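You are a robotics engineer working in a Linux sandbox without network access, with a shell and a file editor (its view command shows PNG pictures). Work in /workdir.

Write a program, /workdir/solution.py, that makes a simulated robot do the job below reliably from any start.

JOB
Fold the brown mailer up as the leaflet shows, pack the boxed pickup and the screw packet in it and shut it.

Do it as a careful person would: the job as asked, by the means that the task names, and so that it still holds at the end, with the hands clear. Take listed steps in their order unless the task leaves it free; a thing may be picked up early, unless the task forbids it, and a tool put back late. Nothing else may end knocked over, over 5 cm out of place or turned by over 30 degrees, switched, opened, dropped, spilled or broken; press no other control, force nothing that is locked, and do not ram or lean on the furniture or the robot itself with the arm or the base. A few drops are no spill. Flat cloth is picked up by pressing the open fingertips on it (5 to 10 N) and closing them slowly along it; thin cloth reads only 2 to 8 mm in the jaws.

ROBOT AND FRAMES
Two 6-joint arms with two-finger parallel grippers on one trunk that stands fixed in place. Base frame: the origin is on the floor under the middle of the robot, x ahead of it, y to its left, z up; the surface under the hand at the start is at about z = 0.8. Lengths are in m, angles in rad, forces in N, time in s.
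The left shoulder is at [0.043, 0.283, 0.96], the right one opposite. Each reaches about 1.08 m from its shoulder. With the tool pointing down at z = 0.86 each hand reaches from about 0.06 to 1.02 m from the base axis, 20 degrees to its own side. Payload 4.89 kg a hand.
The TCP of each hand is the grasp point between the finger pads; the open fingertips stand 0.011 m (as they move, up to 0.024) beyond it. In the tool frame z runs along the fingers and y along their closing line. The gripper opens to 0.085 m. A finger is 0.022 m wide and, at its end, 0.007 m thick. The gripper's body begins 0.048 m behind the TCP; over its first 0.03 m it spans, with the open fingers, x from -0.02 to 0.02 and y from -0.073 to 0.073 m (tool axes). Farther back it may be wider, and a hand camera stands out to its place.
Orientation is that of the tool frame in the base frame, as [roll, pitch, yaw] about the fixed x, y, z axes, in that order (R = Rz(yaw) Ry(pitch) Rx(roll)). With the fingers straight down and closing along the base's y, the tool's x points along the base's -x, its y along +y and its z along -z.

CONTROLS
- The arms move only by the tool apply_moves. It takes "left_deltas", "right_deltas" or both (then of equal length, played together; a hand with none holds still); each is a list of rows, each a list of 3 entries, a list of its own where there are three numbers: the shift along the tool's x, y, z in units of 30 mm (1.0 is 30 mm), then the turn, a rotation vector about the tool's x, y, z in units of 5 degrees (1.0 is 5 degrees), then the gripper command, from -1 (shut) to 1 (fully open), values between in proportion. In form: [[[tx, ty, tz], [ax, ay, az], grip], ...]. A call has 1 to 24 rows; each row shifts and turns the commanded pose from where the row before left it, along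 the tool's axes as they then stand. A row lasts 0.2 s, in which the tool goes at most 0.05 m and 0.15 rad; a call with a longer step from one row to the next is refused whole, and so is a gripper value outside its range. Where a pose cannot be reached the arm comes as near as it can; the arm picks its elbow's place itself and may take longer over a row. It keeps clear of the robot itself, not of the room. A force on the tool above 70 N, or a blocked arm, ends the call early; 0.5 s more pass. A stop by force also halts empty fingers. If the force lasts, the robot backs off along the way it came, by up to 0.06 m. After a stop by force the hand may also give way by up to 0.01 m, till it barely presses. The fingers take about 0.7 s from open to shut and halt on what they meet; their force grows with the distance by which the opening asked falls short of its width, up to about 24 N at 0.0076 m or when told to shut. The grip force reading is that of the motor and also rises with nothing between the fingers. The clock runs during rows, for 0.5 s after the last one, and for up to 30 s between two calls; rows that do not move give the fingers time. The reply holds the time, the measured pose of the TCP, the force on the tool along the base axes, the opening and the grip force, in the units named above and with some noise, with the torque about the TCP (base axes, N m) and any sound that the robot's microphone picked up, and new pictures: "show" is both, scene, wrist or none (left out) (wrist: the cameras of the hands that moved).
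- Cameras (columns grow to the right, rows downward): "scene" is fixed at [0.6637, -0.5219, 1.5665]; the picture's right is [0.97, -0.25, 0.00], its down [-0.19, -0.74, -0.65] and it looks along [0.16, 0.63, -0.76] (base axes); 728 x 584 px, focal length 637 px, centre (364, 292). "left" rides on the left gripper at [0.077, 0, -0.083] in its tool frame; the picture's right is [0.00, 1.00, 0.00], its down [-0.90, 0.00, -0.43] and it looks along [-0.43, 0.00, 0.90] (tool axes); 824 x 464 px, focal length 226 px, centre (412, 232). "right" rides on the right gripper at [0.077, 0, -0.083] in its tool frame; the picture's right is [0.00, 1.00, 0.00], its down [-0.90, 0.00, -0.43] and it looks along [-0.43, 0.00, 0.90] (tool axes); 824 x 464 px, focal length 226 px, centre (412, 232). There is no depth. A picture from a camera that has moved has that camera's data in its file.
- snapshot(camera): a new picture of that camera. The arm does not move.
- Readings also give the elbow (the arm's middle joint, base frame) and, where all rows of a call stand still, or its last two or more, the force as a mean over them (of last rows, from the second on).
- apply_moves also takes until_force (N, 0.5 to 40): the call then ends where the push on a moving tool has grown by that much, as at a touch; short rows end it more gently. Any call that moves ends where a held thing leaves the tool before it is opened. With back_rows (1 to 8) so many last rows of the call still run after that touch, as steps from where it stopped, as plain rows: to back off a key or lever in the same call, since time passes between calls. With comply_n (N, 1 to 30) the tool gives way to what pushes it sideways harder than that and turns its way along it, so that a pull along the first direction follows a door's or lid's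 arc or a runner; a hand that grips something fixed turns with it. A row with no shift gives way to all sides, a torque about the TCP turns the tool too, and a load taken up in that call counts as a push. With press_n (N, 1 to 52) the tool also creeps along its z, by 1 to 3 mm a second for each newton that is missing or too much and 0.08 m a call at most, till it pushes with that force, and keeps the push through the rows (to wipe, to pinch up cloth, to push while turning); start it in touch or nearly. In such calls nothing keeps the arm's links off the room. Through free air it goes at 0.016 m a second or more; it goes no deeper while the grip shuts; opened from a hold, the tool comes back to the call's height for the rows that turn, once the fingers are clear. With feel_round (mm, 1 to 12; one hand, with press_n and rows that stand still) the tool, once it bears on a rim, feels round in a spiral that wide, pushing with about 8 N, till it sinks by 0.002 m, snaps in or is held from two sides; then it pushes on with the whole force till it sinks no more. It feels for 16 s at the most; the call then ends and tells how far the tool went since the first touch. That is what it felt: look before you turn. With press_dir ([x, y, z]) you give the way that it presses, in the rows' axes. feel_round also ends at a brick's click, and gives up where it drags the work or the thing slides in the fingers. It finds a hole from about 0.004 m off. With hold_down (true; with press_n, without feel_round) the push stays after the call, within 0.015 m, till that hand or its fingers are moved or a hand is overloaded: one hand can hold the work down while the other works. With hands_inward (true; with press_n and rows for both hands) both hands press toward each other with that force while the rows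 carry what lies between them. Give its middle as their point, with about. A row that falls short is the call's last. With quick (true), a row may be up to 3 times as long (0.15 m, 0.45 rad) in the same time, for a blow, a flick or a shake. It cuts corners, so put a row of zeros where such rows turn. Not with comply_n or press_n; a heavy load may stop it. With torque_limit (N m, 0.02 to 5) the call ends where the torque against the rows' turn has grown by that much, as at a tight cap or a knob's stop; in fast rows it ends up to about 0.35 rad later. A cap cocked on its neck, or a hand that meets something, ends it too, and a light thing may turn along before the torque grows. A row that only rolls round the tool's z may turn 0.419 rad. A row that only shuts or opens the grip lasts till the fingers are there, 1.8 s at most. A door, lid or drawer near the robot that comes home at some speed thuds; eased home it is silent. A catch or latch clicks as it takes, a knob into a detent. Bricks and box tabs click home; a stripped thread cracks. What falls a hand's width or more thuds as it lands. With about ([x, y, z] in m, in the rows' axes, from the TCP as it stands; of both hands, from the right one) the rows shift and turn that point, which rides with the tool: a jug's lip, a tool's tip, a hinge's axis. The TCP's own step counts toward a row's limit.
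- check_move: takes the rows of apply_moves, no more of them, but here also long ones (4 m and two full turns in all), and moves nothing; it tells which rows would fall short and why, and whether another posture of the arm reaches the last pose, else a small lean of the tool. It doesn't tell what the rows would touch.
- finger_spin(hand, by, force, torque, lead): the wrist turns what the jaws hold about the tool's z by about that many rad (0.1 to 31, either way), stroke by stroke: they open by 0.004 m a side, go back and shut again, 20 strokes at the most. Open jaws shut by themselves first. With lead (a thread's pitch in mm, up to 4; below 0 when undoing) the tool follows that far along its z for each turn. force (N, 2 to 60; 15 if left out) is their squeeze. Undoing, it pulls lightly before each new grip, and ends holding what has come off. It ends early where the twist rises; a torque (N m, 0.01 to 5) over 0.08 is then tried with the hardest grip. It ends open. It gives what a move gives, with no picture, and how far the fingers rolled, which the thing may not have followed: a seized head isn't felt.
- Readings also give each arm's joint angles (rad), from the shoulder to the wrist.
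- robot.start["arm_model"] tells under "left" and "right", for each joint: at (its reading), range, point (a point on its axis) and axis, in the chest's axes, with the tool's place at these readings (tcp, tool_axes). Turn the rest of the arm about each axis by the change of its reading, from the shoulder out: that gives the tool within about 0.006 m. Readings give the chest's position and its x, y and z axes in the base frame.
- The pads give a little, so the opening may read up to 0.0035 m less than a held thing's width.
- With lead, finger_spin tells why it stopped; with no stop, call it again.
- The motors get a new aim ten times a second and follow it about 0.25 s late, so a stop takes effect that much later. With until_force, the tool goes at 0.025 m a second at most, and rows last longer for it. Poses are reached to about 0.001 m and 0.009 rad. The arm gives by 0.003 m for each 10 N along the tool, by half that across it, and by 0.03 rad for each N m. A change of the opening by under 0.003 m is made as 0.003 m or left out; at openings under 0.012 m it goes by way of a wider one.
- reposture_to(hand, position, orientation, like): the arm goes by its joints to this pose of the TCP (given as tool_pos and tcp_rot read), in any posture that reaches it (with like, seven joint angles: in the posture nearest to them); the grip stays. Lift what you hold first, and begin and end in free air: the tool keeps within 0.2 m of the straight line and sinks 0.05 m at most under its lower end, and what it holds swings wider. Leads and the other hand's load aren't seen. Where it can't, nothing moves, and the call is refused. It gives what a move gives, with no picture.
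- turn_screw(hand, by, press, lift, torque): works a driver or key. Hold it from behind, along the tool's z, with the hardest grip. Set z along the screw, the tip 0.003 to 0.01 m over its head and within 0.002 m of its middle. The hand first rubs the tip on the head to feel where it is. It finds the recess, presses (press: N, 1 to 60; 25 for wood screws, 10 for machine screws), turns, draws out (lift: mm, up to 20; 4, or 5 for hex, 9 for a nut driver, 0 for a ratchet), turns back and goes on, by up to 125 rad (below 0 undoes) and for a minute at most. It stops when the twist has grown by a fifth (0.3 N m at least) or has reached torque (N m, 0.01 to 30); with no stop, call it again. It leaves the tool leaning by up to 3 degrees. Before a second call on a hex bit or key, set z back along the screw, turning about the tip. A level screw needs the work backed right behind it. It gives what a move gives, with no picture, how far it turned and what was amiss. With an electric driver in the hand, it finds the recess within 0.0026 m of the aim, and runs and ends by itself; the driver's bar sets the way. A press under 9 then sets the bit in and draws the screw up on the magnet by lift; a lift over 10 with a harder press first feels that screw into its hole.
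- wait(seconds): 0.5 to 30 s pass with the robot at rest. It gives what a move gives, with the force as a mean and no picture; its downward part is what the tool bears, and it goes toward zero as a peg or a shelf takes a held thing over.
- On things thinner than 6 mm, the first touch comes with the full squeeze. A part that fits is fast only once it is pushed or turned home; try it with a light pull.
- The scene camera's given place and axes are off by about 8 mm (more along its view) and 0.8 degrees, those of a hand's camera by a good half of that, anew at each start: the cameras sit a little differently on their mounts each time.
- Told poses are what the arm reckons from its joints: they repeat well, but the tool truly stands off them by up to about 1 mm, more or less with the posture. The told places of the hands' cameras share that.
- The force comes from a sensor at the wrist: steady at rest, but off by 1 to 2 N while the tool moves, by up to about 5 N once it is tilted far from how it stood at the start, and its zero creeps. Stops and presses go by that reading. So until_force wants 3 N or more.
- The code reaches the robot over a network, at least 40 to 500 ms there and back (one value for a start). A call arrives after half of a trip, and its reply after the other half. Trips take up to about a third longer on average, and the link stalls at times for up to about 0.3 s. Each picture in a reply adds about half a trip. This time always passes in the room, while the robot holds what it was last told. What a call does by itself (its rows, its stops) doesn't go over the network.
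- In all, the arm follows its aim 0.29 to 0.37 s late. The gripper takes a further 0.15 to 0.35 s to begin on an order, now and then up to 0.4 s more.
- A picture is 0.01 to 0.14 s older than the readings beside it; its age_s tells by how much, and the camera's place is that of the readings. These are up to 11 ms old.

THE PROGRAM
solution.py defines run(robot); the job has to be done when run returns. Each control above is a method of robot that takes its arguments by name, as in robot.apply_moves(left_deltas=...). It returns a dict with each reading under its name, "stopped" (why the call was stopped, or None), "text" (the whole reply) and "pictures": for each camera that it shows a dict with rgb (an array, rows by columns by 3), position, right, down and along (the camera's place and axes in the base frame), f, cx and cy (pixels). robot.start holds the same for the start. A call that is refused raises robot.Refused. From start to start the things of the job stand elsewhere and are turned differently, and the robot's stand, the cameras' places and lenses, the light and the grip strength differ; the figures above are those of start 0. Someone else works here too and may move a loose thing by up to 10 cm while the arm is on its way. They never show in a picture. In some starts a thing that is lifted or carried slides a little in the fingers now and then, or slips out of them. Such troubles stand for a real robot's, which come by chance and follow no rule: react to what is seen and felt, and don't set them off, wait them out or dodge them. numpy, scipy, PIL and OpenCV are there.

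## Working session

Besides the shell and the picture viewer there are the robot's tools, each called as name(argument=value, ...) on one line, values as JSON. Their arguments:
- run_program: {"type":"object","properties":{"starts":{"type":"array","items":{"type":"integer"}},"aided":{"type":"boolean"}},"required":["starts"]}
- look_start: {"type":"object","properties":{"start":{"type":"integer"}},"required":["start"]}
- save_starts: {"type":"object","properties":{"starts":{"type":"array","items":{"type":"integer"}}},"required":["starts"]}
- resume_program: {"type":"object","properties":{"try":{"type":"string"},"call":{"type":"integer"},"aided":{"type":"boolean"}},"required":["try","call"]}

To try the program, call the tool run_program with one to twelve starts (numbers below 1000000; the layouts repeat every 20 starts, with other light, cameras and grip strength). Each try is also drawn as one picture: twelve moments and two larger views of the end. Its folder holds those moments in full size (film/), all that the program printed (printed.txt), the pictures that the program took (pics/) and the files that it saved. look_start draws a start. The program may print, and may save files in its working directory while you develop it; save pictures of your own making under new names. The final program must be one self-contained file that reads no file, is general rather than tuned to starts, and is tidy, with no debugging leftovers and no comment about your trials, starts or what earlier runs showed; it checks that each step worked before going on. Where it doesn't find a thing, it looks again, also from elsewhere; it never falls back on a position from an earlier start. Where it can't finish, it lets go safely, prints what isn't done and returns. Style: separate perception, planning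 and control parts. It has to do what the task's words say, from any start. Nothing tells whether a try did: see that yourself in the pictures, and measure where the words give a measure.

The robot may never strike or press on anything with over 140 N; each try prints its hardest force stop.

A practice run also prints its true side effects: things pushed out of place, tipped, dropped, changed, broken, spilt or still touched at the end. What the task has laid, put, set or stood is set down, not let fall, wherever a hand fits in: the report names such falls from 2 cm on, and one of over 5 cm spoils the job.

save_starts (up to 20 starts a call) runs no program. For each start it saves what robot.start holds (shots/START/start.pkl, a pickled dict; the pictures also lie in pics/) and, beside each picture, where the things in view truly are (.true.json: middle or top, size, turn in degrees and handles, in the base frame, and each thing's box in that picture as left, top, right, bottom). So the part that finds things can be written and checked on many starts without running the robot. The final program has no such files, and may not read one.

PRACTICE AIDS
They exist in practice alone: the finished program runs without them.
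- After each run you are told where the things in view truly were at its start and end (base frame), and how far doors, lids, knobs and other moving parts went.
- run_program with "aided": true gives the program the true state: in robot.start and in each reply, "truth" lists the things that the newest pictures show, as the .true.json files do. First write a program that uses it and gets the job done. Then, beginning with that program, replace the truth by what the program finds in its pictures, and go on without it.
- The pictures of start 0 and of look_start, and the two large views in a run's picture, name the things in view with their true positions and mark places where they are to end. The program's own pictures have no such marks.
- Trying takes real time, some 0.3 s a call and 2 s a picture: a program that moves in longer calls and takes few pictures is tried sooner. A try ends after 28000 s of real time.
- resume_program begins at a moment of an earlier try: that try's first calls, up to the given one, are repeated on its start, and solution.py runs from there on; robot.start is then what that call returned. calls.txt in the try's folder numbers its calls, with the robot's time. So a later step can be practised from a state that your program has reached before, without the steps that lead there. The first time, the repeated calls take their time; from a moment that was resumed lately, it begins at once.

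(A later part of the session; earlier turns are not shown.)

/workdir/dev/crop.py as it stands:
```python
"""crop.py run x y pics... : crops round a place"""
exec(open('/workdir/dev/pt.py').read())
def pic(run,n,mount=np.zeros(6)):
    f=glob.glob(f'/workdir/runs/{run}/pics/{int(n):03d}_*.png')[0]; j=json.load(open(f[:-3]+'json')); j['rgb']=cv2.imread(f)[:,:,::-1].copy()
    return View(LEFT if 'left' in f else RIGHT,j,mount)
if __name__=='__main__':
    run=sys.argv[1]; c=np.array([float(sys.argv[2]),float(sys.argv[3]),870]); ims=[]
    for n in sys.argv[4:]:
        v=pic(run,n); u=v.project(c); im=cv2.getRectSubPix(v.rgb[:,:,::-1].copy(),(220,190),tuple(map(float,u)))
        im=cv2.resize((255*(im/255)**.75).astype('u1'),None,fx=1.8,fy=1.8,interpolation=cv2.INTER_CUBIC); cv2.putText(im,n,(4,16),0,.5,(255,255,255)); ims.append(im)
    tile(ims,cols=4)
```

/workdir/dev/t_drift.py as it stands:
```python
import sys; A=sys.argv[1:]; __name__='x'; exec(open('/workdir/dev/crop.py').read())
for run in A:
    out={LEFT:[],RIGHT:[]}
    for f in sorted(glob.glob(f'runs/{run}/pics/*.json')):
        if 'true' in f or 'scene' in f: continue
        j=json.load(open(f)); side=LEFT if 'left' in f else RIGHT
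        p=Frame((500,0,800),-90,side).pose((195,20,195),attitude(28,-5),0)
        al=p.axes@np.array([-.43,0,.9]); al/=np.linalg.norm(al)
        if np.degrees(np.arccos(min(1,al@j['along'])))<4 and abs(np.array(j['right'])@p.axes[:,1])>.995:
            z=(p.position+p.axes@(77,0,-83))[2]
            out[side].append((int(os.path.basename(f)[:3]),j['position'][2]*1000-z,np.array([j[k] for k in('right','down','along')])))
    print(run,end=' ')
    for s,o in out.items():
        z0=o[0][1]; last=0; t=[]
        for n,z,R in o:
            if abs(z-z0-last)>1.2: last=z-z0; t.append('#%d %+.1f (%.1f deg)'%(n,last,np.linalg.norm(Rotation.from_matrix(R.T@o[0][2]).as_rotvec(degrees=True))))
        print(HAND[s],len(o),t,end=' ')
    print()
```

```bash
cd /workdir && head -42 runs/063_start10916/drift.txt | cut -c1-220
```

```text
['views_from', 'travel'] 3.6 [ 0.2 -0.1 -0.2] 0.09 F1 [-0.2  0.6 -0.5] 0.20 F0 ["left joints allow a turn about the tool's z of: [3.142, -2.793]", "right joints allow a turn about the tool's z of: [2.793, -3.142]"]
['views_from', 'travel'] 6.0 [-0.6 -0.4  0.2] 0.14 F0 [-0.6 -0.3 -0.8] 0.18 F0 ["left joints allow a turn about the tool's z of: [3.142, -2.967]", "right joints allow a turn about the tool's z of: [2.967, -3.142]"]
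['views_from', 'travel'] 8.7 [-0.3  0.1 -0.3] 0.21 F1 [-0.3  0.5 -0.6] 0.33 F-1 ["left joints allow a turn about the tool's z of: [3.142, -2.967]", "right joints allow a turn about the tool's z of: [2.967, -3.142]"]
['views_from', 'travel'] 16.3 [-0.3  0.   0.1] 0.16 F1 [-0.8  1.1 -1.1] 0.52 F0 ["left joints allow a turn about the tool's z of: [3.142, -2.793]", "right joints allow a turn about the tool's z of: [3.316, -2.618]"]
['views_from', 'travel'] 20.3 [-0.2 -0.   0.6] 0.10 F1 [-0.5  0.7 -0.8] 0.29 F1 ["left joints allow a turn about the tool's z of: [1.92, -4.189]", "right joints allow a turn about the tool's z of: [4.712, -1.222]"]
['views_from', 'travel'] 29.1 [0.3 0.1 0.4] 0.30 F1 [-1.   1.2 -0.9] 0.41 F0 ["left joints allow a turn about the tool's z of: [4.712, -1.396]", "right joints allow a turn about the tool's z of: [1.92, -4.014]"]
['views_from', 'travel'] 33.5 [0.2 0.5 0.7] 0.13 F1 [-0.3  0.9 -0.9] 0.52 F0 ["left joints allow a turn about the tool's z of: [3.316, -2.618]", "right joints allow a turn about the tool's z of: [3.142, -2.793]"]
['run', 'slide_to_edge'] 48.4 [0.4 0.3 0.1] 0.15 F1 [-0.5  0.9  0.1] 0.45 F0 ["left joints allow a turn about the tool's z of: [3.491, -2.443]", "right joints allow a turn about the tool's z of: [2.967, -2.967]"]
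['drag', 'bear_down'] 51.4 [ 0.2  0.9 -0.2] 0.12 F0 [-0.   1.  -0.2] 0.45 F0 ["left joints allow a turn about the tool's z of: [3.491, -2.443]", "right joints allow a turn about the tool's z of: [2.967, -2.967]"]
['drag', 'bear_down'] 53.3 [-0.   0.7  2.8] 0.04 F4 [-0.   1.   2.6] 0.43 F8 ["left joints allow a turn about the tool's z of: [3.491, -2.443]", "right joints allow a turn about the tool's z of: [2.967, -2.967]"]
['drag', 'bear_down'] 54.9 [-0.   0.7  6.3] 0.04 F12 [-0.   1.   3.5] 0.43 F10 ["left joints allow a turn about the tool's z of: [3.491, -2.443]", "right joints allow a turn about the tool's z of: [2.967, -2.967]"]
['slide_to_edge', 'drag'] 60.4 [ 1.6 -2.1  4.9] 0.36 F10 [-0.7  0.   2.2] 0.38 F3 ["left joints allow a turn about the tool's z of: [3.316, -2.618]", "right joints allow a turn about the tool's z of: [2.618, -3.491]"]
['slide_to_edge', 'drag'] 61.8 [-0.1 -0.9  1.4] 0.12 F1 [-0.4 -0.2  2.1] 0.45 F-0 ["left joints allow a turn about the tool's z of: [3.316, -2.618]", "right joints allow a turn about the tool's z of: [2.618, -3.491]"]
['views_from', 'travel'] 64.9 [ 0.2 -1.2  1.4] 0.22 F0 [ 0.2 -0.4  1. ] 0.50 F0 ["left joints allow a turn about the tool's z of: [2.793, -3.142]", "right joints allow a turn about the tool's z of: [3.142, -2.793]"]
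['views_from', 'travel'] 66.9 [ 0.3 -0.8  2.3] 0.20 F1 [ 0.5 -0.3  1.6] 0.50 F0 ["left joints allow a turn about the tool's z of: [2.967, -3.142]", "right joints allow a turn about the tool's z of: [3.142, -2.967]"]
['run', 'slide_to_edge'] 73.6 [ 0.6 -1.   1.3] 0.31 F2 [0.  0.6 1.2] 0.37 F-0 ["left joints allow a turn about the tool's z of: [4.014, -1.92]", "right joints allow a turn about the tool's z of: [3.142, -2.793]"]
['drag', 'bear_down'] 76.5 [ 0.4 -1.   1.8] 0.25 F1 [0.  0.4 1.5] 0.35 F0 ["left joints allow a turn about the tool's z of: [4.014, -1.92]", "right joints allow a turn about the tool's z of: [3.142, -2.793]"]
['drag', 'bear_down'] 78.5 [-0.  -1.1  2.9] 0.25 F4 [0.  0.3 2.9] 0.34 F3 ["left joints allow a turn about the tool's z of: [4.014, -1.92]", "right joints allow a turn about the tool's z of: [3.142, -2.793]"]
['drag', 'bear_down'] 80.1 [-0.  -1.1  7.5] 0.26 F13 [0.  0.3 7.5] 0.23 F14 ["left joints allow a turn about the tool's z of: [4.014, -1.92]", "right joints allow a turn about the tool's z of: [3.142, -2.793]"]
['drag', 'bear_down'] 81.4 [-0.  -1.1  6.2] 0.26 F11 [0.  0.3 5.6] 0.23 F10 ["left joints allow a turn about the tool's z of: [4.014, -1.92]", "right joints allow a turn about the tool's z of: [3.142, -2.793]"]
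['slide_to_edge', 'drag'] 87.0 [ 0.  -0.4  4.7] 0.42 F7 [-0.5  0.2  3.9] 0.14 F4 ["left joints allow a turn about the tool's z of: [2.618, -3.316]", "right joints allow a turn about the tool's z of: [1.745, -4.189]"]
['slide_to_edge', 'drag'] 88.3 [ 0.3 -1.   2.8] 0.33 F-0 [-0.  -0.5  3. ] 0.24 F-1 ["left joints allow a turn about the tool's z of: [2.618, -3.316]", "right joints allow a turn about the tool's z of: [1.745, -4.189]"]
['views_from', 'travel'] 92.1 [ 0.3 -1.4  3.1] 0.31 F2 [ 0.2 -0.8  3. ] 0.23 F-0 ["left joints allow a turn about the tool's z of: [2.793, -3.142]", "right joints allow a turn about the tool's z of: [3.142, -2.793]"]
['views_from', 'travel'] 94.1 [ 0.4 -0.8  3.7] 0.25 F1 [-0.2 -0.8  2.7] 0.24 F0 ["left joints allow a turn about the tool's z of: [2.967, -3.142]", "right joints allow a turn about the tool's z of: [3.142, -2.967]"]
['run', 'slide_to_edge'] 103.4 [ 0.1 -0.7  3.6] 0.18 F1 [-0.   0.4  3.2] 0.56 F0 ["left joints allow a turn about the tool's z of: [4.014, -1.92]", "right joints allow a turn about the tool's z of: [3.316, -2.793]"]
['drag', 'bear_down'] 106.2 [-0.1 -1.   3.4] 0.09 F1 [-0.   0.1  3.1] 0.58 F0 ["left joints allow a turn about the tool's z of: [4.014, -1.92]", "right joints allow a turn about the tool's z of: [3.316, -2.793]"]
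['drag', 'bear_down'] 108.2 [ 0.1 -0.8  3.5] 0.03 F1 [-0.1 -0.1  3.5] 0.58 F-0 ["left joints allow a turn about the tool's z of: [4.014, -1.92]", "right joints allow a turn about the tool's z of: [3.316, -2.793]"]
['drag', 'bear_down'] 109.7 [ 0.1 -0.9  7.2] 0.03 F10 [-0.1  0.3  7.3] 0.48 F9 ["left joints allow a turn about the tool's z of: [4.014, -1.92]", "right joints allow a turn about the tool's z of: [3.316, -2.793]"]
['slide_to_edge', 'drag'] 115.3 [-0.3 -0.8  5.8] 0.29 F6 [-0.2 -0.3  5.8] 0.26 F4 ["left joints allow a turn about the tool's z of: [2.618, -3.316]", "right joints allow a turn about the tool's z of: [1.745, -4.189]"]
['slide_to_edge', 'drag'] 116.7 [-0.2 -1.1  4.5] 0.23 F1 [-0.8  0.1  4.8] 0.12 F-1 ["left joints allow a turn about the tool's z of: [2.618, -3.316]", "right joints allow a turn about the tool's z of: [1.745, -4.189]"]
['views_from', 'travel'] 120.4 [ 0.2 -1.2  4.8] 0.22 F2 [ 0.1 -0.9  3.9] 0.28 F-1 ["left joints allow a turn about the tool's z of: [2.793, -3.142]", "right joints allow a turn about the tool's z of: [3.142, -2.793]"]
['views_from', 'travel'] 122.6 [ 0.2 -1.   5.1] 0.16 F2 [-0.  -0.5  4.1] 0.27 F-0 ["left joints allow a turn about the tool's z of: [2.967, -3.142]", "right joints allow a turn about the tool's z of: [3.142, -2.967]"]
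['run', 'slide_to_edge'] 131.8 [-0.6 -1.4  4.7] 0.09 F1 [-0.  -0.4  4.5] 0.32 F-0 ["left joints allow a turn about the tool's z of: [4.014, -1.92]", "right joints allow a turn about the tool's z of: [3.316, -2.793]"]
['drag', 'bear_down'] 134.7 [-0.1 -1.4  4.3] 0.15 F0 [-0.2 -0.1  4.1] 0.45 F-0 ["left joints allow a turn about the tool's z of: [4.014, -1.92]", "right joints allow a turn about the tool's z of: [3.316, -2.793]"]
['drag', 'bear_down'] 136.7 [-0.2 -1.2  5.1] 0.15 F1 [-0.4  0.1  5.1] 0.45 F0 ["left joints allow a turn about the tool's z of: [4.014, -1.92]", "right joints allow a turn about the tool's z of: [3.316, -2.793]"]
['drag', 'bear_down'] 138.2 [ 0.  -1.4  7.5] 0.09 F7 [-0.3  0.1  7.4] 0.38 F6 ["left joints allow a turn about the tool's z of: [4.014, -1.92]", "right joints allow a turn about the tool's z of: [3.316, -2.793]"]
['drag', 'bear_down'] 139.8 [ 0.  -1.4 10.3] 0.09 F13 [-0.3  0.1 10.9] 0.41 F14 ["left joints allow a turn about the tool's z of: [4.014, -1.92]", "right joints allow a turn about the tool's z of: [3.316, -2.793]"]
['drag', 'bear_down'] 141.4 [ 0.  -1.4  8.3] 0.09 F11 [-0.2  0.2  8.1] 0.34 F7 ["left joints allow a turn about the tool's z of: [4.014, -1.92]", "right joints allow a turn about the tool's z of: [3.316, -2.793]"]
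['drag', 'bear_down'] 142.7 [ 0.  -1.4  7.8] 0.09 F8 [-0.2  0.2 10.4] 0.41 F14 ["left joints allow a turn about the tool's z of: [4.014, -1.92]", "right joints allow a turn about the tool's z of: [3.316, -2.793]"]
['slide_to_edge', 'drag'] 148.4 [-0.4 -1.6  6.2] 0.19 F4 [ 0.7 -0.3  9. ] 0.37 F6 ["left joints allow a turn about the tool's z of: [2.618, -3.316]", "right joints allow a turn about the tool's z of: [1.745, -4.189]"]
['slide_to_edge', 'drag'] 149.7 [ 0.  -1.2  5.5] 0.24 F1 [-0.5  0.5  5.7] 0.59 F-1 ["left joints allow a turn about the tool's z of: [2.618, -3.316]", "right joints allow a turn about the tool's z of: [1.745, -4.189]"]
['views_from', 'travel'] 153.5 [-0.  -1.7  5.6] 0.25 F1 [-0.8 -0.7  4.7] 0.40 F-1 ["left joints allow a turn about the tool's z of: [2.793, -3.142]", "right joints allow a turn about the tool's z of: [3.142, -2.793]"]
```

```bash
cd /workdir && cat /sys/fs/cgroup/memory.events /sys/fs/cgroup/memory.peak /sys/fs/cgroup/memory.max 2>/dev/null; free -m; ls -la runs/060_start4309 | head -20; tail -3 runs/060_start4309/calls.txt
```

```text
               total        used        free      shared  buff/cache   available
Mem:            3984         345        3561          13         314        3639
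Swap:              0           0           0
total 1156
drwxr-xr-x   4 agent agent    4096 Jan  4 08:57 .
drwxr-xr-x 106 agent agent    4096 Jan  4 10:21 ..
-rw-r--r--   1 agent agent     424 Jan  1  1970 calls.txt
drwxr-xr-x   2 agent agent    4096 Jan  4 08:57 film
-rw-r--r--   1 agent agent 1091936 Jan  1  1970 film.png
drwxr-xr-x   2 agent agent    4096 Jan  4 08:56 pics
-rw-r--r--   1 agent agent       0 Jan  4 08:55 printed.txt
-rw-r--r--   1 agent agent   69434 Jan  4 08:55 solution.py
20 31.4 s apply_moves
21 31.4 s snapshot
22 31.5 s snapshot
```

run_program(starts=[10916,4309,6511,20002,21010,22015,23003,24004])

```text
start 10916: the program ran to its end; ended at 1246 s after 525 calls; force stops 0; side effects: none; picture: runs/064_start10916/film.png
truly, at the start (base frame, m): brown mailer middle [0.639, -0.18, 0.801], turned 58.0 degrees; boxed pickup middle [0.795, 0.111, 0.809], turned -97.0 degrees; brown mailer inside top [0.636, -0.178, 0.803], turned 58.0 degrees; screw packet middle [0.807, -0.28, 0.808], turned -63.0 degrees; brown mailer left inner wall middle [0.542, -0.335, 0.801], turned to -0.0 degrees (shut 90.0, open 0.0); brown mailer left wall top middle [0.559, -0.308, 0.801], turned to -0.0 degrees (shut 90.0, open 0.0); brown mailer left outer wall middle [0.576, -0.28, 0.801], turned to -0.0 degrees (shut 90.0, open 0.0); brown mailer left back ear middle [0.52, -0.229, 0.801], turned to 0.0 degrees (shut 90.0, open 0.0); brown mailer left front ear middle [0.646, -0.308, 0.801], turned to -0.0 degrees (shut 90.0, open 0.0); brown mailer left lid wing middle [0.46, -0.183, 0.801], turned to 0.0 degrees (shut 90.0, open 0.0); brown mailer back wall middle [0.574, -0.139, 0.801], turned to -0.0 degrees (shut 90.0, open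 0.0); brown mailer right lid wing middle [0.564, -0.017, 0.801], turned to 0.0 degrees (shut 90.0, open 0.0); brown mailer front wall middle [0.703, -0.22, 0.801], turned to -0.0 degrees (shut 90.0, open 0.0); brown mailer lid middle [0.512, -0.1, 0.801], turned to -0.0 degrees (shut 90.0, open 0.0); brown mailer right back ear middle [0.632, -0.051, 0.801], turned to 0.0 degrees (shut 90.0, open 0.0); brown mailer tuck flap middle [0.452, -0.062, 0.801], turned to -0.0 degrees (shut 90.0, open 0.0)
truly, at the end (base frame, m): brown mailer left wall top middle [0.513, 0.083, 0.86], turned to 92.1 degrees (shut 90.0, open 0.0); brown mailer right wall top middle [0.51, -0.087, 0.861], turned to 88.5 degrees (shut 90.0, open 0.0); brown mailer left outer wall middle [0.513, 0.087, 0.831], turned to 89.5 degrees (shut 90.0, open 0.0); brown mailer left lid wing middle [0.515, 0.075, 0.837], turned to 89.3 degrees (shut 90.0, open 0.0); brown mailer right outer wall middle [0.51, -0.09, 0.831], turned to 89.5 degrees (shut 90.0, open 0.0); brown mailer right lid wing middle [0.512, -0.079, 0.837], turned to 89.8 degrees (shut 90.0, open 0.0); brown mailer left inner wall middle [0.513, 0.08, 0.832], turned to 87.2 degrees (shut 90.0, open 0.0); brown mailer right inner wall middle [0.51, -0.083, 0.832], turned to 90.8 degrees (shut 90.0, open 0.0); brown mailer lid middle [0.512, -0.002, 0.858], turned to 91.4 degrees (shut 90.0, open 0.0); brown mailer back wall middle [0.557, -0.003, 0.831], turned to 91.3 degrees (shut 90.0, open 0.0); brown mailer tuck flap middle [0.467, -0.001, 0.83], turned to 88.1 degrees (shut 90.0, open 0.0); brown mailer front wall middle [0.464, -0.001, 0.831], turned to 89.1 degrees (shut 90.0, open 0.0); mailer leaflet middle [0.935, -0.238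, 0.943], turned -91.0 degrees; bench tuner switch middle [0.912, 0.148, 0.845], turned to -0.0 degrees (shut 0.0, open 50.0); felt polishing block middle [0.621, -0.559, 0.818], turned -92.0 degrees; nut blank middle [0.848, 0.435, 0.806], turned -92.0 degrees
truly, parts that move: brown mailer left inner wall turns from 90 (shut) to 0 (open) degrees: -0 at the start, -0 to 101.1 on the way, 87.2 at the end; brown mailer left wall top turns from 90 (shut) to 0 (open) degrees: -0 at the start, -0.4 to 98.9 on the way, 92.1 at the end; brown mailer left outer wall turns from 90 (shut) to 0 (open) degrees: -0 at the start, -0.3 to 90.4 on the way, 89.5 at the end; brown mailer left back ear turns from 90 (shut) to 0 (open) degrees: 0 at the start, -23.1 to 166.2 on the way, 89.4 at the end; brown mailer left front ear turns from 90 (shut) to 0 (open) degrees: -0 at the start, -27.9 to 163.3 on the way, 89.4 at the end; brown mailer left lid wing turns from 90 (shut) to 0 (open) degrees: 0 at the start, -1.2 to 162.6 on the way, 89.3 at the end; brown mailer back wall turns from 90 (shut) to 0 (open) degrees: -0 at the start, -0 to 146.1 on the way, 91.3 at the end; brown mailer right lid wing turns from 90 (shut) to 0 (open) degrees: 0 at the start, 0 to 165.5 on the way, 89.8 at the end
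The mailer is folded, packed and shut.

start 4309: the program ran to its end; ended at 1184 s after 512 calls; force stops 0; side effects: none; picture: runs/064_start4309/film.png
truly, at the start (base frame, m): brown mailer middle [0.816, 0.153, 0.801], turned 137.0 degrees; boxed pickup middle [0.93, 0.35, 0.809], turned -107.0 degrees; brown mailer inside top [0.813, 0.15, 0.803], turned 137.0 degrees; screw packet middle [0.912, -0.091, 0.808], turned -66.0 degrees; brown mailer right inner wall middle [0.683, 0.279, 0.801], turned to -0.0 degrees (shut 90.0, open 0.0); brown mailer right wall top middle [0.706, 0.257, 0.801], turned to -0.0 degrees (shut 90.0, open 0.0); brown mailer right outer wall middle [0.73, 0.234, 0.801], turned to -0.0 degrees (shut 90.0, open 0.0); brown mailer right front ear middle [0.791, 0.279, 0.801], turned to -0.0 degrees (shut 90.0, open 0.0); brown mailer right back ear middle [0.688, 0.171, 0.801], turned to 0.0 degrees (shut 90.0, open 0.0); brown mailer tuck flap middle [0.664, -0.007, 0.801], turned to -0.0 degrees (shut 90.0, open 0.0); brown mailer right lid wing middle [0.641, 0.112, 0.801], turned to 0.0 degrees (shut 90.0, open 0.0); brown mailer lid middle [0.712, 0.044, 0.801], turned to -0.0 degrees (shut 90.0, open 0.0); brown mailer front wall middle [0.868, 0.208, 0.801], turned to -0.0 degrees (shut 90.0, open 0.0); strings drawer middle [0.584, 0.483, 0.671], slid to 0.0 (shut 0.0, open 0.336); brown mailer back wall middle [0.763, 0.098, 0.801], turned to -0.0 degrees (shut 90.0, open 0.0); brown mailer left lid wing middle [0.784, -0.023, 0.801], turned to 0.0 degrees (shut 90.0, open 0.0)
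truly, at the end (base frame, m): brown mailer left wall top middle [0.511, 0.079, 0.861], turned to 90.0 degrees (shut 90.0, open 0.0); brown mailer right wall top middle [0.505, -0.091, 0.861], turned to 88.4 degrees (shut 90.0, open 0.0); brown mailer left outer wall middle [0.511, 0.083, 0.831], turned to 89.5 degrees (shut 90.0, open 0.0); brown mailer left lid wing middle [0.512, 0.071, 0.837], turned to 89.2 degrees (shut 90.0, open 0.0); brown mailer left inner wall middle [0.511, 0.076, 0.832], turned to 89.3 degrees (shut 90.0, open 0.0); brown mailer right outer wall middle [0.504, -0.094, 0.831], turned to 89.5 degrees (shut 90.0, open 0.0); brown mailer right lid wing middle [0.507, -0.083, 0.837], turned to 89.4 degrees (shut 90.0, open 0.0); brown mailer right inner wall middle [0.505, -0.087, 0.832], turned to 90.9 degrees (shut 90.0, open 0.0); brown mailer lid middle [0.508, -0.006, 0.858], turned to 91.4 degrees (shut 90.0, open 0.0); brown mailer back wall middle [0.554, -0.008, 0.831], turned to 91.3 degrees (shut 90.0, open 0.0); brown mailer tuck flap middle [0.464, -0.004, 0.83], turned to 88.1 degrees (shut 90.0, open 0.0); brown mailer front wall middle [0.461, -0.004, 0.831], turned to 89.1 degrees (shut 90.0, open 0.0); felt polishing block middle [0.789, -0.336, 0.818], turned -86.0 degrees; cloths drawer middle [0.621, -0.096, 0.671], slid to 0.0 (shut 0.0, open 0.336); strings drawer middle [0.584, 0.483, 0.671], slid to 0.0 (shut 0.0, open 0.336)
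truly, parts that move: brown mailer right inner wall turns from 90 (shut) to 0 (open) degrees: -0 at the start, -0 to 109.8 on the way, 90.9 at the end; brown mailer right wall top turns from 90 (shut) to 0 (open) degrees: -0 at the start, -0 to 92.2 on the way, 88.4 at the end; brown mailer right outer wall turns from 90 (shut) to 0 (open) degrees: -0 at the start, -0 to 90.4 on the way, 89.5 at the end; brown mailer right front ear turns from 90 (shut) to 0 (open) degrees: -0 at the start, -33.5 to 160.7 on the way, 89.4 at the end; brown mailer right back ear turns from 90 (shut) to 0 (open) degrees: 0 at the start, -19.5 to 159.9 on the way, 89.4 at the end; brown mailer tuck flap turns from 90 (shut) to 0 (open) degrees: -0 at the start, -4.2 to 132.3 on the way, 88.1 at the end; brown mailer right lid wing turns from 90 (shut) to 0 (open) degrees: 0 at the start, 0 to 165.1 on the way, 89.4 at the end; brown mailer lid turns from 90 (shut) to 0 (open) degrees: -0 at the start, -61.3 to 91.5 on the way, 91.4 at the end
The mailer is folded, packed and shut.

start 6511: the program ran to its end; ended at 1337 s after 522 calls; force stops 0; side effects: none; picture: runs/064_start6511/film.png
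truly, at the start (base frame, m): brown mailer middle [0.721, -0.038, 0.801], turned 153.0 degrees; boxed pickup middle [0.839, 0.12, 0.809], turned -176.0 degrees; brown mailer inside top [0.719, -0.042, 0.803], turned 153.0 degrees; screw packet middle [0.773, -0.323, 0.808], turned -74.0 degrees; brown mailer right front ear middle [0.662, 0.076, 0.801], turned to -0.0 degrees (shut 90.0, open 0.0); brown mailer right inner wall middle [0.559, 0.046, 0.801], turned to -0.0 degrees (shut 90.0, open 0.0); brown mailer right wall top middle [0.587, 0.032, 0.801], turned to -0.0 degrees (shut 90.0, open 0.0); brown mailer right outer wall middle [0.616, 0.016, 0.801], turned to -0.0 degrees (shut 90.0, open 0.0); brown mailer tuck flap middle [0.619, -0.234, 0.801], turned to -0.0 degrees (shut 90.0, open 0.0); brown mailer front wall middle [0.756, 0.029, 0.801], turned to -0.0 degrees (shut 90.0, open 0.0); brown mailer right lid wing middle [0.565, -0.126, 0.801], turned to 0.0 degrees (shut 90.0, open 0.0); brown mailer right back ear middle [0.593, -0.056, 0.801], turned to 0.0 degrees (shut 90.0, open 0.0); brown mailer lid middle [0.651, -0.172, 0.801], turned to -0.0 degrees (shut 90.0, open 0.0); brown mailer back wall middle [0.686, -0.106, 0.801], turned to -0.0 degrees (shut 90.0, open 0.0); brown mailer left lid wing middle [0.739, -0.217, 0.801], turned to 0.0 degrees (shut 90.0, open 0.0); brown mailer left front ear middle [0.848, -0.021, 0.801], turned to -0.0 degrees (shut 90.0, open 0.0)
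truly, at the end (base frame, m): brown mailer left wall top middle [0.504, 0.079, 0.861], turned to 90.0 degrees (shut 90.0, open 0.0); brown mailer right wall top middle [0.497, -0.091, 0.861], turned to 88.9 degrees (shut 90.0, open 0.0); brown mailer left outer wall middle [0.504, 0.082, 0.831], turned to 89.5 degrees (shut 90.0, open 0.0); brown mailer left lid wing middle [0.505, 0.07, 0.837], turned to 91.2 degrees (shut 90.0, open 0.0); brown mailer left inner wall middle [0.504, 0.075, 0.832], turned to 89.3 degrees (shut 90.0, open 0.0); brown mailer right outer wall middle [0.497, -0.094, 0.831], turned to 89.5 degrees (shut 90.0, open 0.0); brown mailer right lid wing middle [0.499, -0.083, 0.837], turned to 90.7 degrees (shut 90.0, open 0.0); brown mailer right inner wall middle [0.497, -0.087, 0.832], turned to 90.4 degrees (shut 90.0, open 0.0); brown mailer lid middle [0.501, -0.006, 0.858], turned to 91.5 degrees (shut 90.0, open 0.0); brown mailer back wall middle [0.546, -0.008, 0.831], turned to 91.2 degrees (shut 90.0, open 0.0); brown mailer tuck flap middle [0.457, -0.004, 0.83], turned to 88.1 degrees (shut 90.0, open 0.0); brown mailer front wall middle [0.454, -0.004, 0.831], turned to 89.2 degrees (shut 90.0, open 0.0); felt polishing block middle [0.579, -0.543, 0.818], turned -99.0 degrees; mailer leaflet middle [0.974, -0.269, 0.943], turned -103.0 degrees
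truly, parts that move: brown mailer right front ear turns from 90 (shut) to 0 (open) degrees: -0 at the start, -27.9 to 162.8 on the way, 89.4 at the end; brown mailer right inner wall turns from 90 (shut) to 0 (open) degrees: -0 at the start, -0 to 109.4 on the way, 90.4 at the end; brown mailer right wall top turns from 90 (shut) to 0 (open) degrees: -0 at the start, -0 to 94.6 on the way, 88.9 at the end; brown mailer right outer wall turns from 90 (shut) to 0 (open) degrees: -0 at the start, -0 to 90.4 on the way, 89.5 at the end; brown mailer tuck flap turns from 90 (shut) to 0 (open) degrees: -0 at the start, -4.3 to 132.1 on the way, 88.1 at the end; brown mailer front wall turns from 90 (shut) to 0 (open) degrees: -0 at the start, -0 to 146.9 on the way, 89.2 at the end; brown mailer right lid wing turns from 90 (shut) to 0 (open) degrees: 0 at the start, 0 to 165.2 on the way, 90.7 at the end; brown mailer right back ear turns from 90 (shut) to 0 (open) degrees: 0 at the start, -22.7 to 159.6 on the way, 89.4 at the end
The mailer is folded, packed and shut.

start 20002: the program ran to its end; ended at 1261 s after 538 calls; force stops 0; side effects: none; picture: runs/064_start20002/film.png
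truly, at the start (base frame, m): brown mailer middle [0.693, 0.055, 0.801], turned 82.0 degrees; boxed pickup middle [0.753, 0.353, 0.809], turned 160.0 degrees; brown mailer inside top [0.689, 0.056, 0.803], turned 82.0 degrees; screw packet middle [0.842, -0.078, 0.808], turned -49.0 degrees; bench tuner switch middle [0.855, 0.386, 0.845], turned to -0.0 degrees (shut 0.0, open 50.0); brown mailer left inner wall middle [0.667, -0.126, 0.801], turned to -0.0 degrees (shut 90.0, open 0.0); battery tester test button middle [0.853, 0.535, 0.842], slid to -0.0 (shut 0.0, open 0.004); brown mailer left wall top middle [0.672, -0.094, 0.801], turned to -0.0 degrees (shut 90.0, open 0.0); guitar slide middle [0.909, 0.42, 1.31], turned -82.0 degrees; guitar slide middle [0.898, 0.48, 1.31], turned -82.0 degrees; brown mailer right inner wall middle [0.719, 0.236, 0.801], turned to -0.0 degrees (shut 90.0, open 0.0); brown mailer left back ear middle [0.604, -0.038, 0.801], turned to 0.0 degrees (shut 90.0, open 0.0); brown mailer left outer wall middle [0.676, -0.061, 0.801], turned to -0.0 degrees (shut 90.0, open 0.0); guitar slide middle [0.916, 0.362, 1.31], turned -78.0 degrees; brown mailer left lid wing middle [0.531, -0.021, 0.801], turned to 0.0 degrees (shut 90.0, open 0.0); brown mailer right wall top middle [0.714, 0.205, 0.801], turned to -0.0 degrees (shut 90.0, open 0.0)
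truly, at the end (base frame, m): brown mailer left wall top middle [0.516, 0.079, 0.861], turned to 89.9 degrees (shut 90.0, open 0.0); brown mailer right wall top middle [0.509, -0.092, 0.861], turned to 88.9 degrees (shut 90.0, open 0.0); brown mailer left outer wall middle [0.516, 0.082, 0.831], turned to 89.5 degrees (shut 90.0, open 0.0); brown mailer left lid wing middle [0.517, 0.071, 0.837], turned to 89.0 degrees (shut 90.0, open 0.0); brown mailer left inner wall middle [0.515, 0.075, 0.832], turned to 89.4 degrees (shut 90.0, open 0.0); brown mailer right outer wall middle [0.509, -0.095, 0.831], turned to 89.5 degrees (shut 90.0, open 0.0); brown mailer right lid wing middle [0.511, -0.083, 0.837], turned to 90.4 degrees (shut 90.0, open 0.0); brown mailer right inner wall middle [0.51, -0.088, 0.832], turned to 90.4 degrees (shut 90.0, open 0.0); brown mailer lid middle [0.513, -0.006, 0.858], turned to 91.5 degrees (shut 90.0, open 0.0); brown mailer back wall middle [0.558, -0.008, 0.831], turned to 91.3 degrees (shut 90.0, open 0.0); felt polishing block middle [0.704, -0.364, 0.818], turned -81.0 degrees; brown mailer tuck flap middle [0.469, -0.005, 0.83], turned to 88.1 degrees (shut 90.0, open 0.0); brown mailer front wall middle [0.466, -0.005, 0.831], turned to 89.2 degrees (shut 90.0, open 0.0); cloths drawer middle [0.513, -0.142, 0.671], slid to 0.0 (shut 0.0, open 0.336); open wax tin middle [0.862, -0.338, 0.81], turned -81.0 degrees; bench tuner switch middle [0.855, 0.386, 0.845], turned to -0.0 degrees (shut 0.0, open 50.0)
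truly, parts that move: bench tuner switch turns from 0 (shut) to 50 (open) degrees: -0 at the start, -0 to -0 on the way, -0 at the end; brown mailer left inner wall turns from 90 (shut) to 0 (open) degrees: -0 at the start, -0 to 108.2 on the way, 89.4 at the end; battery tester test button slides from 0 (shut) to 4 (open) mm: -0 at the start, -0 to -0 on the way, -0 at the end; brown mailer left wall top turns from 90 (shut) to 0 (open) degrees: -0 at the start, -0.4 to 99 on the way, 89.9 at the end; brown mailer right inner wall turns from 90 (shut) to 0 (open) degrees: -0 at the start, -0 to 109 on the way, 90.4 at the end; brown mailer left back ear turns from 90 (shut) to 0 (open) degrees: 0 at the start, -21.5 to 166.2 on the way, 89.4 at the end; brown mailer left outer wall turns from 90 (shut) to 0 (open) degrees: -0 at the start, -0.5 to 90.4 on the way, 89.5 at the end; brown mailer left lid wing turns from 90 (shut) to 0 (open) degrees: 0 at the start, -0.6 to 161.9 on the way, 89 at the end
The mailer is folded, packed and shut.

start 21010: the program ran to its end; ended at 1220 s after 524 calls; force stops 0; side effects: none; picture: runs/064_start21010/film.png
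truly, at the start (base frame, m): brown mailer middle [0.696, 0.009, 0.801], turned 137.0 degrees; boxed pickup middle [0.87, 0.163, 0.809], turned -62.0 degrees; brown mailer inside top [0.693, 0.006, 0.803], turned 137.0 degrees; screw packet middle [0.917, -0.174, 0.808], turned -69.0 degrees; brown mailer tuck flap middle [0.545, -0.152, 0.801], turned to -0.0 degrees (shut 90.0, open 0.0); brown mailer right inner wall middle [0.562, 0.134, 0.801], turned to -0.0 degrees (shut 90.0, open 0.0); brown mailer left lid wing middle [0.665, -0.168, 0.801], turned to 0.0 degrees (shut 90.0, open 0.0); brown mailer right wall top middle [0.585, 0.112, 0.801], turned to -0.0 degrees (shut 90.0, open 0.0); brown mailer lid middle [0.593, -0.101, 0.801], turned to -0.0 degrees (shut 90.0, open 0.0); brown mailer right outer wall middle [0.609, 0.09, 0.801], turned to -0.0 degrees (shut 90.0, open 0.0); brown mailer right front ear middle [0.67, 0.135, 0.801], turned to -0.0 degrees (shut 90.0, open 0.0); brown mailer right back ear middle [0.568, 0.027, 0.801], turned to 0.0 degrees (shut 90.0, open 0.0); brown mailer left back ear middle [0.721, -0.117, 0.801], turned to 0.0 degrees (shut 90.0, open 0.0); brown mailer back wall middle [0.644, -0.046, 0.801], turned to -0.0 degrees (shut 90.0, open 0.0); brown mailer right lid wing middle [0.521, -0.033, 0.801], turned to 0.0 degrees (shut 90.0, open 0.0); brown mailer left outer wall middle [0.782, -0.071, 0.801], turned to -0.0 degrees (shut 90.0, open 0.0)
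truly, at the end (base frame, m): brown mailer left wall top middle [0.51, 0.079, 0.861], turned to 89.0 degrees (shut 90.0, open 0.0); brown mailer right wall top middle [0.504, -0.091, 0.861], turned to 88.9 degrees (shut 90.0, open 0.0); brown mailer left outer wall middle [0.51, 0.083, 0.831], turned to 89.5 degrees (shut 90.0, open 0.0); brown mailer left lid wing middle [0.512, 0.07, 0.837], turned to 91.5 degrees (shut 90.0, open 0.0); brown mailer right outer wall middle [0.503, -0.094, 0.831], turned to 89.5 degrees (shut 90.0, open 0.0); brown mailer right lid wing middle [0.506, -0.083, 0.837], turned to 89.0 degrees (shut 90.0, open 0.0); brown mailer left inner wall middle [0.51, 0.075, 0.832], turned to 90.3 degrees (shut 90.0, open 0.0); brown mailer right inner wall middle [0.504, -0.087, 0.832], turned to 90.4 degrees (shut 90.0, open 0.0); brown mailer lid middle [0.507, -0.006, 0.858], turned to 91.5 degrees (shut 90.0, open 0.0); brown mailer back wall middle [0.553, -0.008, 0.831], turned to 91.1 degrees (shut 90.0, open 0.0); brown mailer tuck flap middle [0.463, -0.004, 0.83], turned to 88.1 degrees (shut 90.0, open 0.0); brown mailer front wall middle [0.46, -0.004, 0.831], turned to 89.3 degrees (shut 90.0, open 0.0); felt polishing block middle [0.765, -0.467, 0.818], turned -85.0 degrees
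truly, parts that move: brown mailer tuck flap turns from 90 (shut) to 0 (open) degrees: -0 at the start, -4.3 to 131.7 on the way, 88.1 at the end; brown mailer right inner wall turns from 90 (shut) to 0 (open) degrees: -0 at the start, -0 to 108.7 on the way, 90.4 at the end; brown mailer left lid wing turns from 90 (shut) to 0 (open) degrees: 0 at the start, -1 to 166.3 on the way, 91.5 at the end; brown mailer right wall top turns from 90 (shut) to 0 (open) degrees: -0 at the start, -0 to 94.1 on the way, 88.9 at the end; brown mailer lid turns from 90 (shut) to 0 (open) degrees: -0 at the start, -61.9 to 91.5 on the way, 91.5 at the end; brown mailer right outer wall turns from 90 (shut) to 0 (open) degrees: -0 at the start, -0 to 90.4 on the way, 89.5 at the end; brown mailer right front ear turns from 90 (shut) to 0 (open) degrees: -0 at the start, -27.9 to 162.4 on the way, 89.4 at the end; brown mailer right back ear turns from 90 (shut) to 0 (open) degrees: 0 at the start, -24.2 to 159.4 on the way, 89.4 at the end
The mailer is folded, packed and shut.

start 22015: the program ran to its end; ended at 1259 s after 532 calls; force stops 0; side effects: none; picture: runs/064_start22015/film.png
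truly, at the start (base frame, m): brown mailer middle [0.61, 0.149, 0.801], turned 104.0 degrees; boxed pickup middle [0.697, 0.432, 0.809], turned -85.0 degrees; brown mailer inside top [0.606, 0.148, 0.803], turned 104.0 degrees; screw packet middle [0.788, 0.024, 0.808], turned -70.0 degrees; brown mailer left inner wall middle [0.654, -0.029, 0.801], turned to -0.0 degrees (shut 90.0, open 0.0); brown mailer left back ear middle [0.563, 0.029, 0.801], turned to 0.0 degrees (shut 90.0, open 0.0); brown mailer left lid wing middle [0.488, 0.017, 0.801], turned to 0.0 degrees (shut 90.0, open 0.0); brown mailer right inner wall middle [0.566, 0.326, 0.801], turned to -0.0 degrees (shut 90.0, open 0.0); brown mailer left wall top middle [0.647, 0.002, 0.801], turned to -0.0 degrees (shut 90.0, open 0.0); brown mailer right wall top middle [0.574, 0.295, 0.801], turned to -0.0 degrees (shut 90.0, open 0.0); brown mailer left outer wall middle [0.639, 0.034, 0.801], turned to -0.0 degrees (shut 90.0, open 0.0); brown mailer right outer wall middle [0.582, 0.263, 0.801], turned to -0.0 degrees (shut 90.0, open 0.0); brown mailer right front ear middle [0.657, 0.269, 0.801], turned to -0.0 degrees (shut 90.0, open 0.0); felt polishing block middle [0.702, -0.278, 0.818], turned -79.0 degrees; brown mailer right back ear middle [0.513, 0.233, 0.801], turned to 0.0 degrees (shut 90.0, open 0.0); brown mailer left front ear middle [0.708, 0.065, 0.801], turned to -0.0 degrees (shut 90.0, open 0.0)
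truly, at the end (base frame, m): brown mailer left wall top middle [0.512, 0.076, 0.86], turned to 90.6 degrees (shut 90.0, open 0.0); brown mailer right wall top middle [0.504, -0.094, 0.86], turned to 90.6 degrees (shut 90.0, open 0.0); brown mailer left outer wall middle [0.512, 0.079, 0.831], turned to 89.5 degrees (shut 90.0, open 0.0); brown mailer left lid wing middle [0.513, 0.068, 0.837], turned to 89.9 degrees (shut 90.0, open 0.0); brown mailer right outer wall middle [0.503, -0.098, 0.831], turned to 89.5 degrees (shut 90.0, open 0.0); brown mailer left inner wall middle [0.512, 0.072, 0.832], turned to 88.7 degrees (shut 90.0, open 0.0); brown mailer right lid wing middle [0.506, -0.086, 0.837], turned to 89.0 degrees (shut 90.0, open 0.0); brown mailer right inner wall middle [0.504, -0.09, 0.832], turned to 88.7 degrees (shut 90.0, open 0.0); felt polishing block middle [0.702, -0.278, 0.818], turned -79.0 degrees; brown mailer lid middle [0.508, -0.009, 0.858], turned to 91.5 degrees (shut 90.0, open 0.0); brown mailer back wall middle [0.554, -0.011, 0.831], turned to 91.3 degrees (shut 90.0, open 0.0); brown mailer tuck flap middle [0.464, -0.007, 0.83], turned to 88.1 degrees (shut 90.0, open 0.0); brown mailer front wall middle [0.461, -0.007, 0.831], turned to 89.1 degrees (shut 90.0, open 0.0); open wax tin middle [0.859, -0.246, 0.81], turned -79.0 degrees; cloths drawer middle [0.503, -0.062, 0.671], slid to 0.0 (shut 0.0, open 0.336); mailer leaflet middle [0.965, 0.12, 0.943], turned -78.0 degrees
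truly, parts that move: brown mailer left inner wall turns from 90 (shut) to 0 (open) degrees: -0 at the start, -0 to 109 on the way, 88.7 at the end; brown mailer left back ear turns from 90 (shut) to 0 (open) degrees: 0 at the start, -23.8 to 165.9 on the way, 89.4 at the end; brown mailer left lid wing turns from 90 (shut) to 0 (open) degrees: 0 at the start, -1 to 163.5 on the way, 89.9 at the end; brown mailer right inner wall turns from 90 (shut) to 0 (open) degrees: -0 at the start, -0 to 108.6 on the way, 88.7 at the end; brown mailer left wall top turns from 90 (shut) to 0 (open) degrees: -0 at the start, -0.4 to 98.9 on the way, 90.6 at the end; brown mailer right wall top turns from 90 (shut) to 0 (open) degrees: -0 at the start, -0 to 97.7 on the way, 90.6 at the end; brown mailer left outer wall turns from 90 (shut) to 0 (open) degrees: -0 at the start, -0.5 to 90.4 on the way, 89.5 at the end; brown mailer right outer wall turns from 90 (shut) to 0 (open) degrees: -0 at the start, -0 to 90.4 on the way, 89.5 at the end
The mailer is folded, packed and shut.

start 23003: the program ran to its end; ended at 1417 s after 519 calls; force stops 0; side effects: none; picture: runs/064_start23003/film.png
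truly, at the start (base frame, m): brown mailer middle [0.705, 0.116, 0.801], turned 136.0 degrees; boxed pickup middle [0.89, 0.149, 0.809], turned -111.0 degrees; brown mailer inside top [0.702, 0.113, 0.803], turned 136.0 degrees; screw packet middle [0.77, -0.169, 0.808], turned -98.0 degrees; brown mailer right inner wall middle [0.574, 0.244, 0.801], turned to -0.0 degrees (shut 90.0, open 0.0); brown mailer right wall top middle [0.597, 0.222, 0.801], turned to -0.0 degrees (shut 90.0, open 0.0); brown mailer right outer wall middle [0.621, 0.199, 0.801], turned to -0.0 degrees (shut 90.0, open 0.0); brown mailer right back ear middle [0.578, 0.136, 0.801], turned to 0.0 degrees (shut 90.0, open 0.0); brown mailer right lid wing middle [0.53, 0.077, 0.801], turned to 0.0 degrees (shut 90.0, open 0.0); brown mailer right front ear middle [0.682, 0.243, 0.801], turned to -0.0 degrees (shut 90.0, open 0.0); felt polishing block middle [0.557, -0.415, 0.818], turned -105.0 degrees; brown mailer tuck flap middle [0.551, -0.042, 0.801], turned to -0.0 degrees (shut 90.0, open 0.0); brown mailer back wall middle [0.652, 0.062, 0.801], turned to -0.0 degrees (shut 90.0, open 0.0); brown mailer left lid wing middle [0.671, -0.06, 0.801], turned to 0.0 degrees (shut 90.0, open 0.0); brown mailer lid middle [0.6, 0.009, 0.801], turned to -0.0 degrees (shut 90.0, open 0.0); brown mailer front wall middle [0.758, 0.171, 0.801], turned to -0.0 degrees (shut 90.0, open 0.0)
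truly, at the end (base frame, m): brown mailer left wall top middle [0.512, 0.077, 0.861], turned to 89.0 degrees (shut 90.0, open 0.0); brown mailer right wall top middle [0.507, -0.094, 0.861], turned to 87.4 degrees (shut 90.0, open 0.0); brown mailer left outer wall middle [0.512, 0.08, 0.831], turned to 89.5 degrees (shut 90.0, open 0.0); brown mailer left lid wing middle [0.513, 0.068, 0.837], turned to 91.8 degrees (shut 90.0, open 0.0); brown mailer left inner wall middle [0.512, 0.073, 0.832], turned to 90.3 degrees (shut 90.0, open 0.0); brown mailer right outer wall middle [0.507, -0.097, 0.831], turned to 89.5 degrees (shut 90.0, open 0.0); brown mailer right lid wing middle [0.509, -0.085, 0.837], turned to 91.0 degrees (shut 90.0, open 0.0); brown mailer right inner wall middle [0.507, -0.09, 0.832], turned to 91.9 degrees (shut 90.0, open 0.0); brown mailer lid middle [0.51, -0.008, 0.858], turned to 91.5 degrees (shut 90.0, open 0.0); brown mailer back wall middle [0.555, -0.01, 0.831], turned to 91.3 degrees (shut 90.0, open 0.0); felt polishing block middle [0.557, -0.415, 0.818], turned -105.0 degrees; brown mailer tuck flap middle [0.465, -0.007, 0.83], turned to 88.1 degrees (shut 90.0, open 0.0); brown mailer front wall middle [0.462, -0.007, 0.831], turned to 89.1 degrees (shut 90.0, open 0.0); open wax tin middle [0.712, -0.457, 0.81], turned -105.0 degrees; mailer leaflet middle [0.934, -0.156, 0.943], turned -98.0 degrees
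truly, parts that move: brown mailer right inner wall turns from 90 (shut) to 0 (open) degrees: -0 at the start, -0 to 110.1 on the way, 91.9 at the end; brown mailer right wall top turns from 90 (shut) to 0 (open) degrees: -0 at the start, -0 to 94.7 on the way, 87.4 at the end; brown mailer right outer wall turns from 90 (shut) to 0 (open) degrees: -0 at the start, -0 to 90.4 on the way, 89.5 at the end; brown mailer right back ear turns from 90 (shut) to 0 (open) degrees: 0 at the start, -20.3 to 160.9 on the way, 89.4 at the end; brown mailer right lid wing turns from 90 (shut) to 0 (open) degrees: 0 at the start, 0 to 164.7 on the way, 91 at the end; brown mailer right front ear turns from 90 (shut) to 0 (open) degrees: -0 at the start, -27.9 to 162.4 on the way, 89.4 at the end; brown mailer tuck flap turns from 90 (shut) to 0 (open) degrees: -0 at the start, -4.2 to 131 on the way, 88.1 at the end; brown mailer back wall turns from 90 (shut) to 0 (open) degrees: -0 at the start, -0 to 145.1 on the way, 91.3 at the end
The mailer is folded, packed and shut.

start 24004: the program ran to its end; ended at 1305 s after 528 calls; force stops 0; side effects: none; picture: runs/064_start24004/film.png
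truly, at the start (base frame, m): brown mailer middle [0.63, -0.122, 0.801], turned 75.0 degrees; boxed pickup middle [0.732, 0.208, 0.809], turned -95.0 degrees; brown mailer inside top [0.626, -0.121, 0.803], turned 75.0 degrees; screw packet middle [0.804, -0.221, 0.808], turned -77.0 degrees; felt polishing block middle [0.681, -0.496, 0.818], turned -83.0 degrees; brown mailer left inner wall middle [0.582, -0.299, 0.801], turned to -0.0 degrees (shut 90.0, open 0.0); brown mailer left wall top middle [0.591, -0.268, 0.801], turned to -0.0 degrees (shut 90.0, open 0.0); brown mailer left front ear middle [0.674, -0.243, 0.801], turned to -0.0 degrees (shut 90.0, open 0.0); brown mailer left outer wall middle [0.599, -0.236, 0.801], turned to -0.0 degrees (shut 90.0, open 0.0); open wax tin middle [0.84, -0.477, 0.81], turned -83.0 degrees; brown mailer right lid wing middle [0.511, 0.012, 0.801], turned to 0.0 degrees (shut 90.0, open 0.0); brown mailer right back ear middle [0.586, -0.002, 0.801], turned to 0.0 degrees (shut 90.0, open 0.0); brown mailer right inner wall middle [0.678, 0.054, 0.801], turned to -0.0 degrees (shut 90.0, open 0.0); brown mailer left back ear middle [0.531, -0.204, 0.801], turned to 0.0 degrees (shut 90.0, open 0.0); brown mailer right wall top middle [0.67, 0.023, 0.801], turned to -0.0 degrees (shut 90.0, open 0.0); brown mailer right outer wall middle [0.661, -0.008, 0.801], turned to -0.0 degrees (shut 90.0, open 0.0)
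truly, at the end (base frame, m): brown mailer left wall top middle [0.514, 0.08, 0.861], turned to 89.9 degrees (shut 90.0, open 0.0); brown mailer right wall top middle [0.515, -0.09, 0.861], turned to 87.7 degrees (shut 90.0, open 0.0); brown mailer left outer wall middle [0.514, 0.083, 0.831], turned to 89.5 degrees (shut 90.0, open 0.0); brown mailer right outer wall middle [0.515, -0.094, 0.831], turned to 89.5 degrees (shut 90.0, open 0.0); brown mailer left lid wing middle [0.516, 0.072, 0.837], turned to 89.9 degrees (shut 90.0, open 0.0); brown mailer right lid wing middle [0.517, -0.082, 0.837], turned to 90.3 degrees (shut 90.0, open 0.0); brown mailer left inner wall middle [0.514, 0.076, 0.832], turned to 89.4 degrees (shut 90.0, open 0.0); brown mailer right inner wall middle [0.515, -0.087, 0.832], turned to 91.6 degrees (shut 90.0, open 0.0); brown mailer lid middle [0.515, -0.005, 0.858], turned to 91.4 degrees (shut 90.0, open 0.0); brown mailer back wall middle [0.56, -0.005, 0.831], turned to 91.3 degrees (shut 90.0, open 0.0); brown mailer tuck flap middle [0.471, -0.006, 0.83], turned to 88.2 degrees (shut 90.0, open 0.0); brown mailer front wall middle [0.468, -0.006, 0.831], turned to 89.1 degrees (shut 90.0, open 0.0); bench tuner switch middle [0.868, 0.246, 0.845], turned to -0.0 degrees (shut 0.0, open 50.0); cloths drawer middle [0.501, -0.265, 0.671], slid to 0.0 (shut 0.0, open 0.336); felt polishing block middle [0.681, -0.496, 0.818], turned -83.0 degrees; strings drawer middle [0.433, 0.311, 0.671], slid to 0.0 (shut 0.0, open 0.336)
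truly, parts that move: brown mailer left inner wall turns from 90 (shut) to 0 (open) degrees: -0 at the start, -0 to 102.2 on the way, 89.4 at the end; brown mailer left wall top turns from 90 (shut) to 0 (open) degrees: -0 at the start, -0.3 to 98.9 on the way, 89.9 at the end; brown mailer left front ear turns from 90 (shut) to 0 (open) degrees: -0 at the start, -34.1 to 164.2 on the way, 89.4 at the end; brown mailer left outer wall turns from 90 (shut) to 0 (open) degrees: -0 at the start, -0.4 to 90.4 on the way, 89.5 at the end; brown mailer right lid wing turns from 90 (shut) to 0 (open) degrees: 0 at the start, 0 to 165.3 on the way, 90.3 at the end; brown mailer right back ear turns from 90 (shut) to 0 (open) degrees: 0 at the start, -18.9 to 162.2 on the way, 89.4 at the end; brown mailer right inner wall turns from 90 (shut) to 0 (open) degrees: -0 at the start, -0 to 104.6 on the way, 91.6 at the end; brown mailer left back ear turns from 90 (shut) to 0 (open) degrees: 0 at the start, -18.9 to 166.2 on the way, 89.4 at the end
The mailer is folded, packed and shut.
```

```bash
cd /workdir
R=$(ls runs | grep ^064); python3 dev/t_drift.py $R; cat dev/ends.py; python3 dev/ends.py $R
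```

```text
064_start10916 left 35 ['#209 -1.5 (0.4 deg)', '#362 -0.3 (0.1 deg)'] right 39 [] 
064_start20002 left 36 [] right 40 ['#178 -1.3 (0.2 deg)', '#194 +0.4 (0.2 deg)', '#338 -0.9 (0.3 deg)', '#480 +0.4 (0.3 deg)', '#524 -0.8 (0.2 deg)'] 
064_start21010 left 35 [] right 39 [] 
064_start22015 left 36 ['#432 -1.5 (0.1 deg)', '#476 -0.1 (0.3 deg)', '#520 -1.7 (0.3 deg)', '#539 -0.5 (0.5 deg)'] right 40 [] 
064_start23003 left 35 ['#109 -1.2 (0.1 deg)'] right 39 ['#142 -1.6 (0.4 deg)', '#179 +0.1 (0.2 deg)', '#210 -1.1 (0.4 deg)', '#361 +0.1 (0.3 deg)'] 
064_start24004 left 36 [] right 40 ['#75 -1.2 (0.2 deg)'] 
064_start4309 left 34 [] right 37 ['#236 -1.7 (0.3 deg)', '#289 +0.4 (0.3 deg)', '#553 -0.8 (0.7 deg)', '#564 +0.6 (0.5 deg)'] 
064_start6511 left 35 ['#80 -1.2 (0.3 deg)', '#239 +0.0 (0.2 deg)', '#307 -1.2 (0.3 deg)', '#329 +0.3 (0.2 deg)', '#491 -0.9 (0.3 deg)', '#511 +0.6 (0.7 deg)', '#529 -1.0 (0.6 deg)'] right 39 [] 
"""ends.py runs... : the last open view and the last view of each try"""
import sys; A=sys.argv[1:]; __name__='x'; exec(open('/workdir/dev/crop.py').read())
ims=[]
for run in A:
    nums=sorted({int(os.path.basename(f)[:3]) for f in glob.glob(f'runs/{run}/pics/*.png')})
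    for n in (nums[-11],nums[-1]):
        v=pic(run,n); c=np.array([v.position[0]+15,v.position[1]-245,850.]); im=cv2.getRectSubPix(v.rgb[:,:,::-1].copy(),(240,170),tuple(map(float,v.project(c))))
        im=(255*(im/255)**.75).astype('u1'); cv2.putText(im,run[9:],(4,16),0,.5,(255,255,255)); ims.append(im)
tile(ims,cols=4 if len(ims)<=16 else 6)
```

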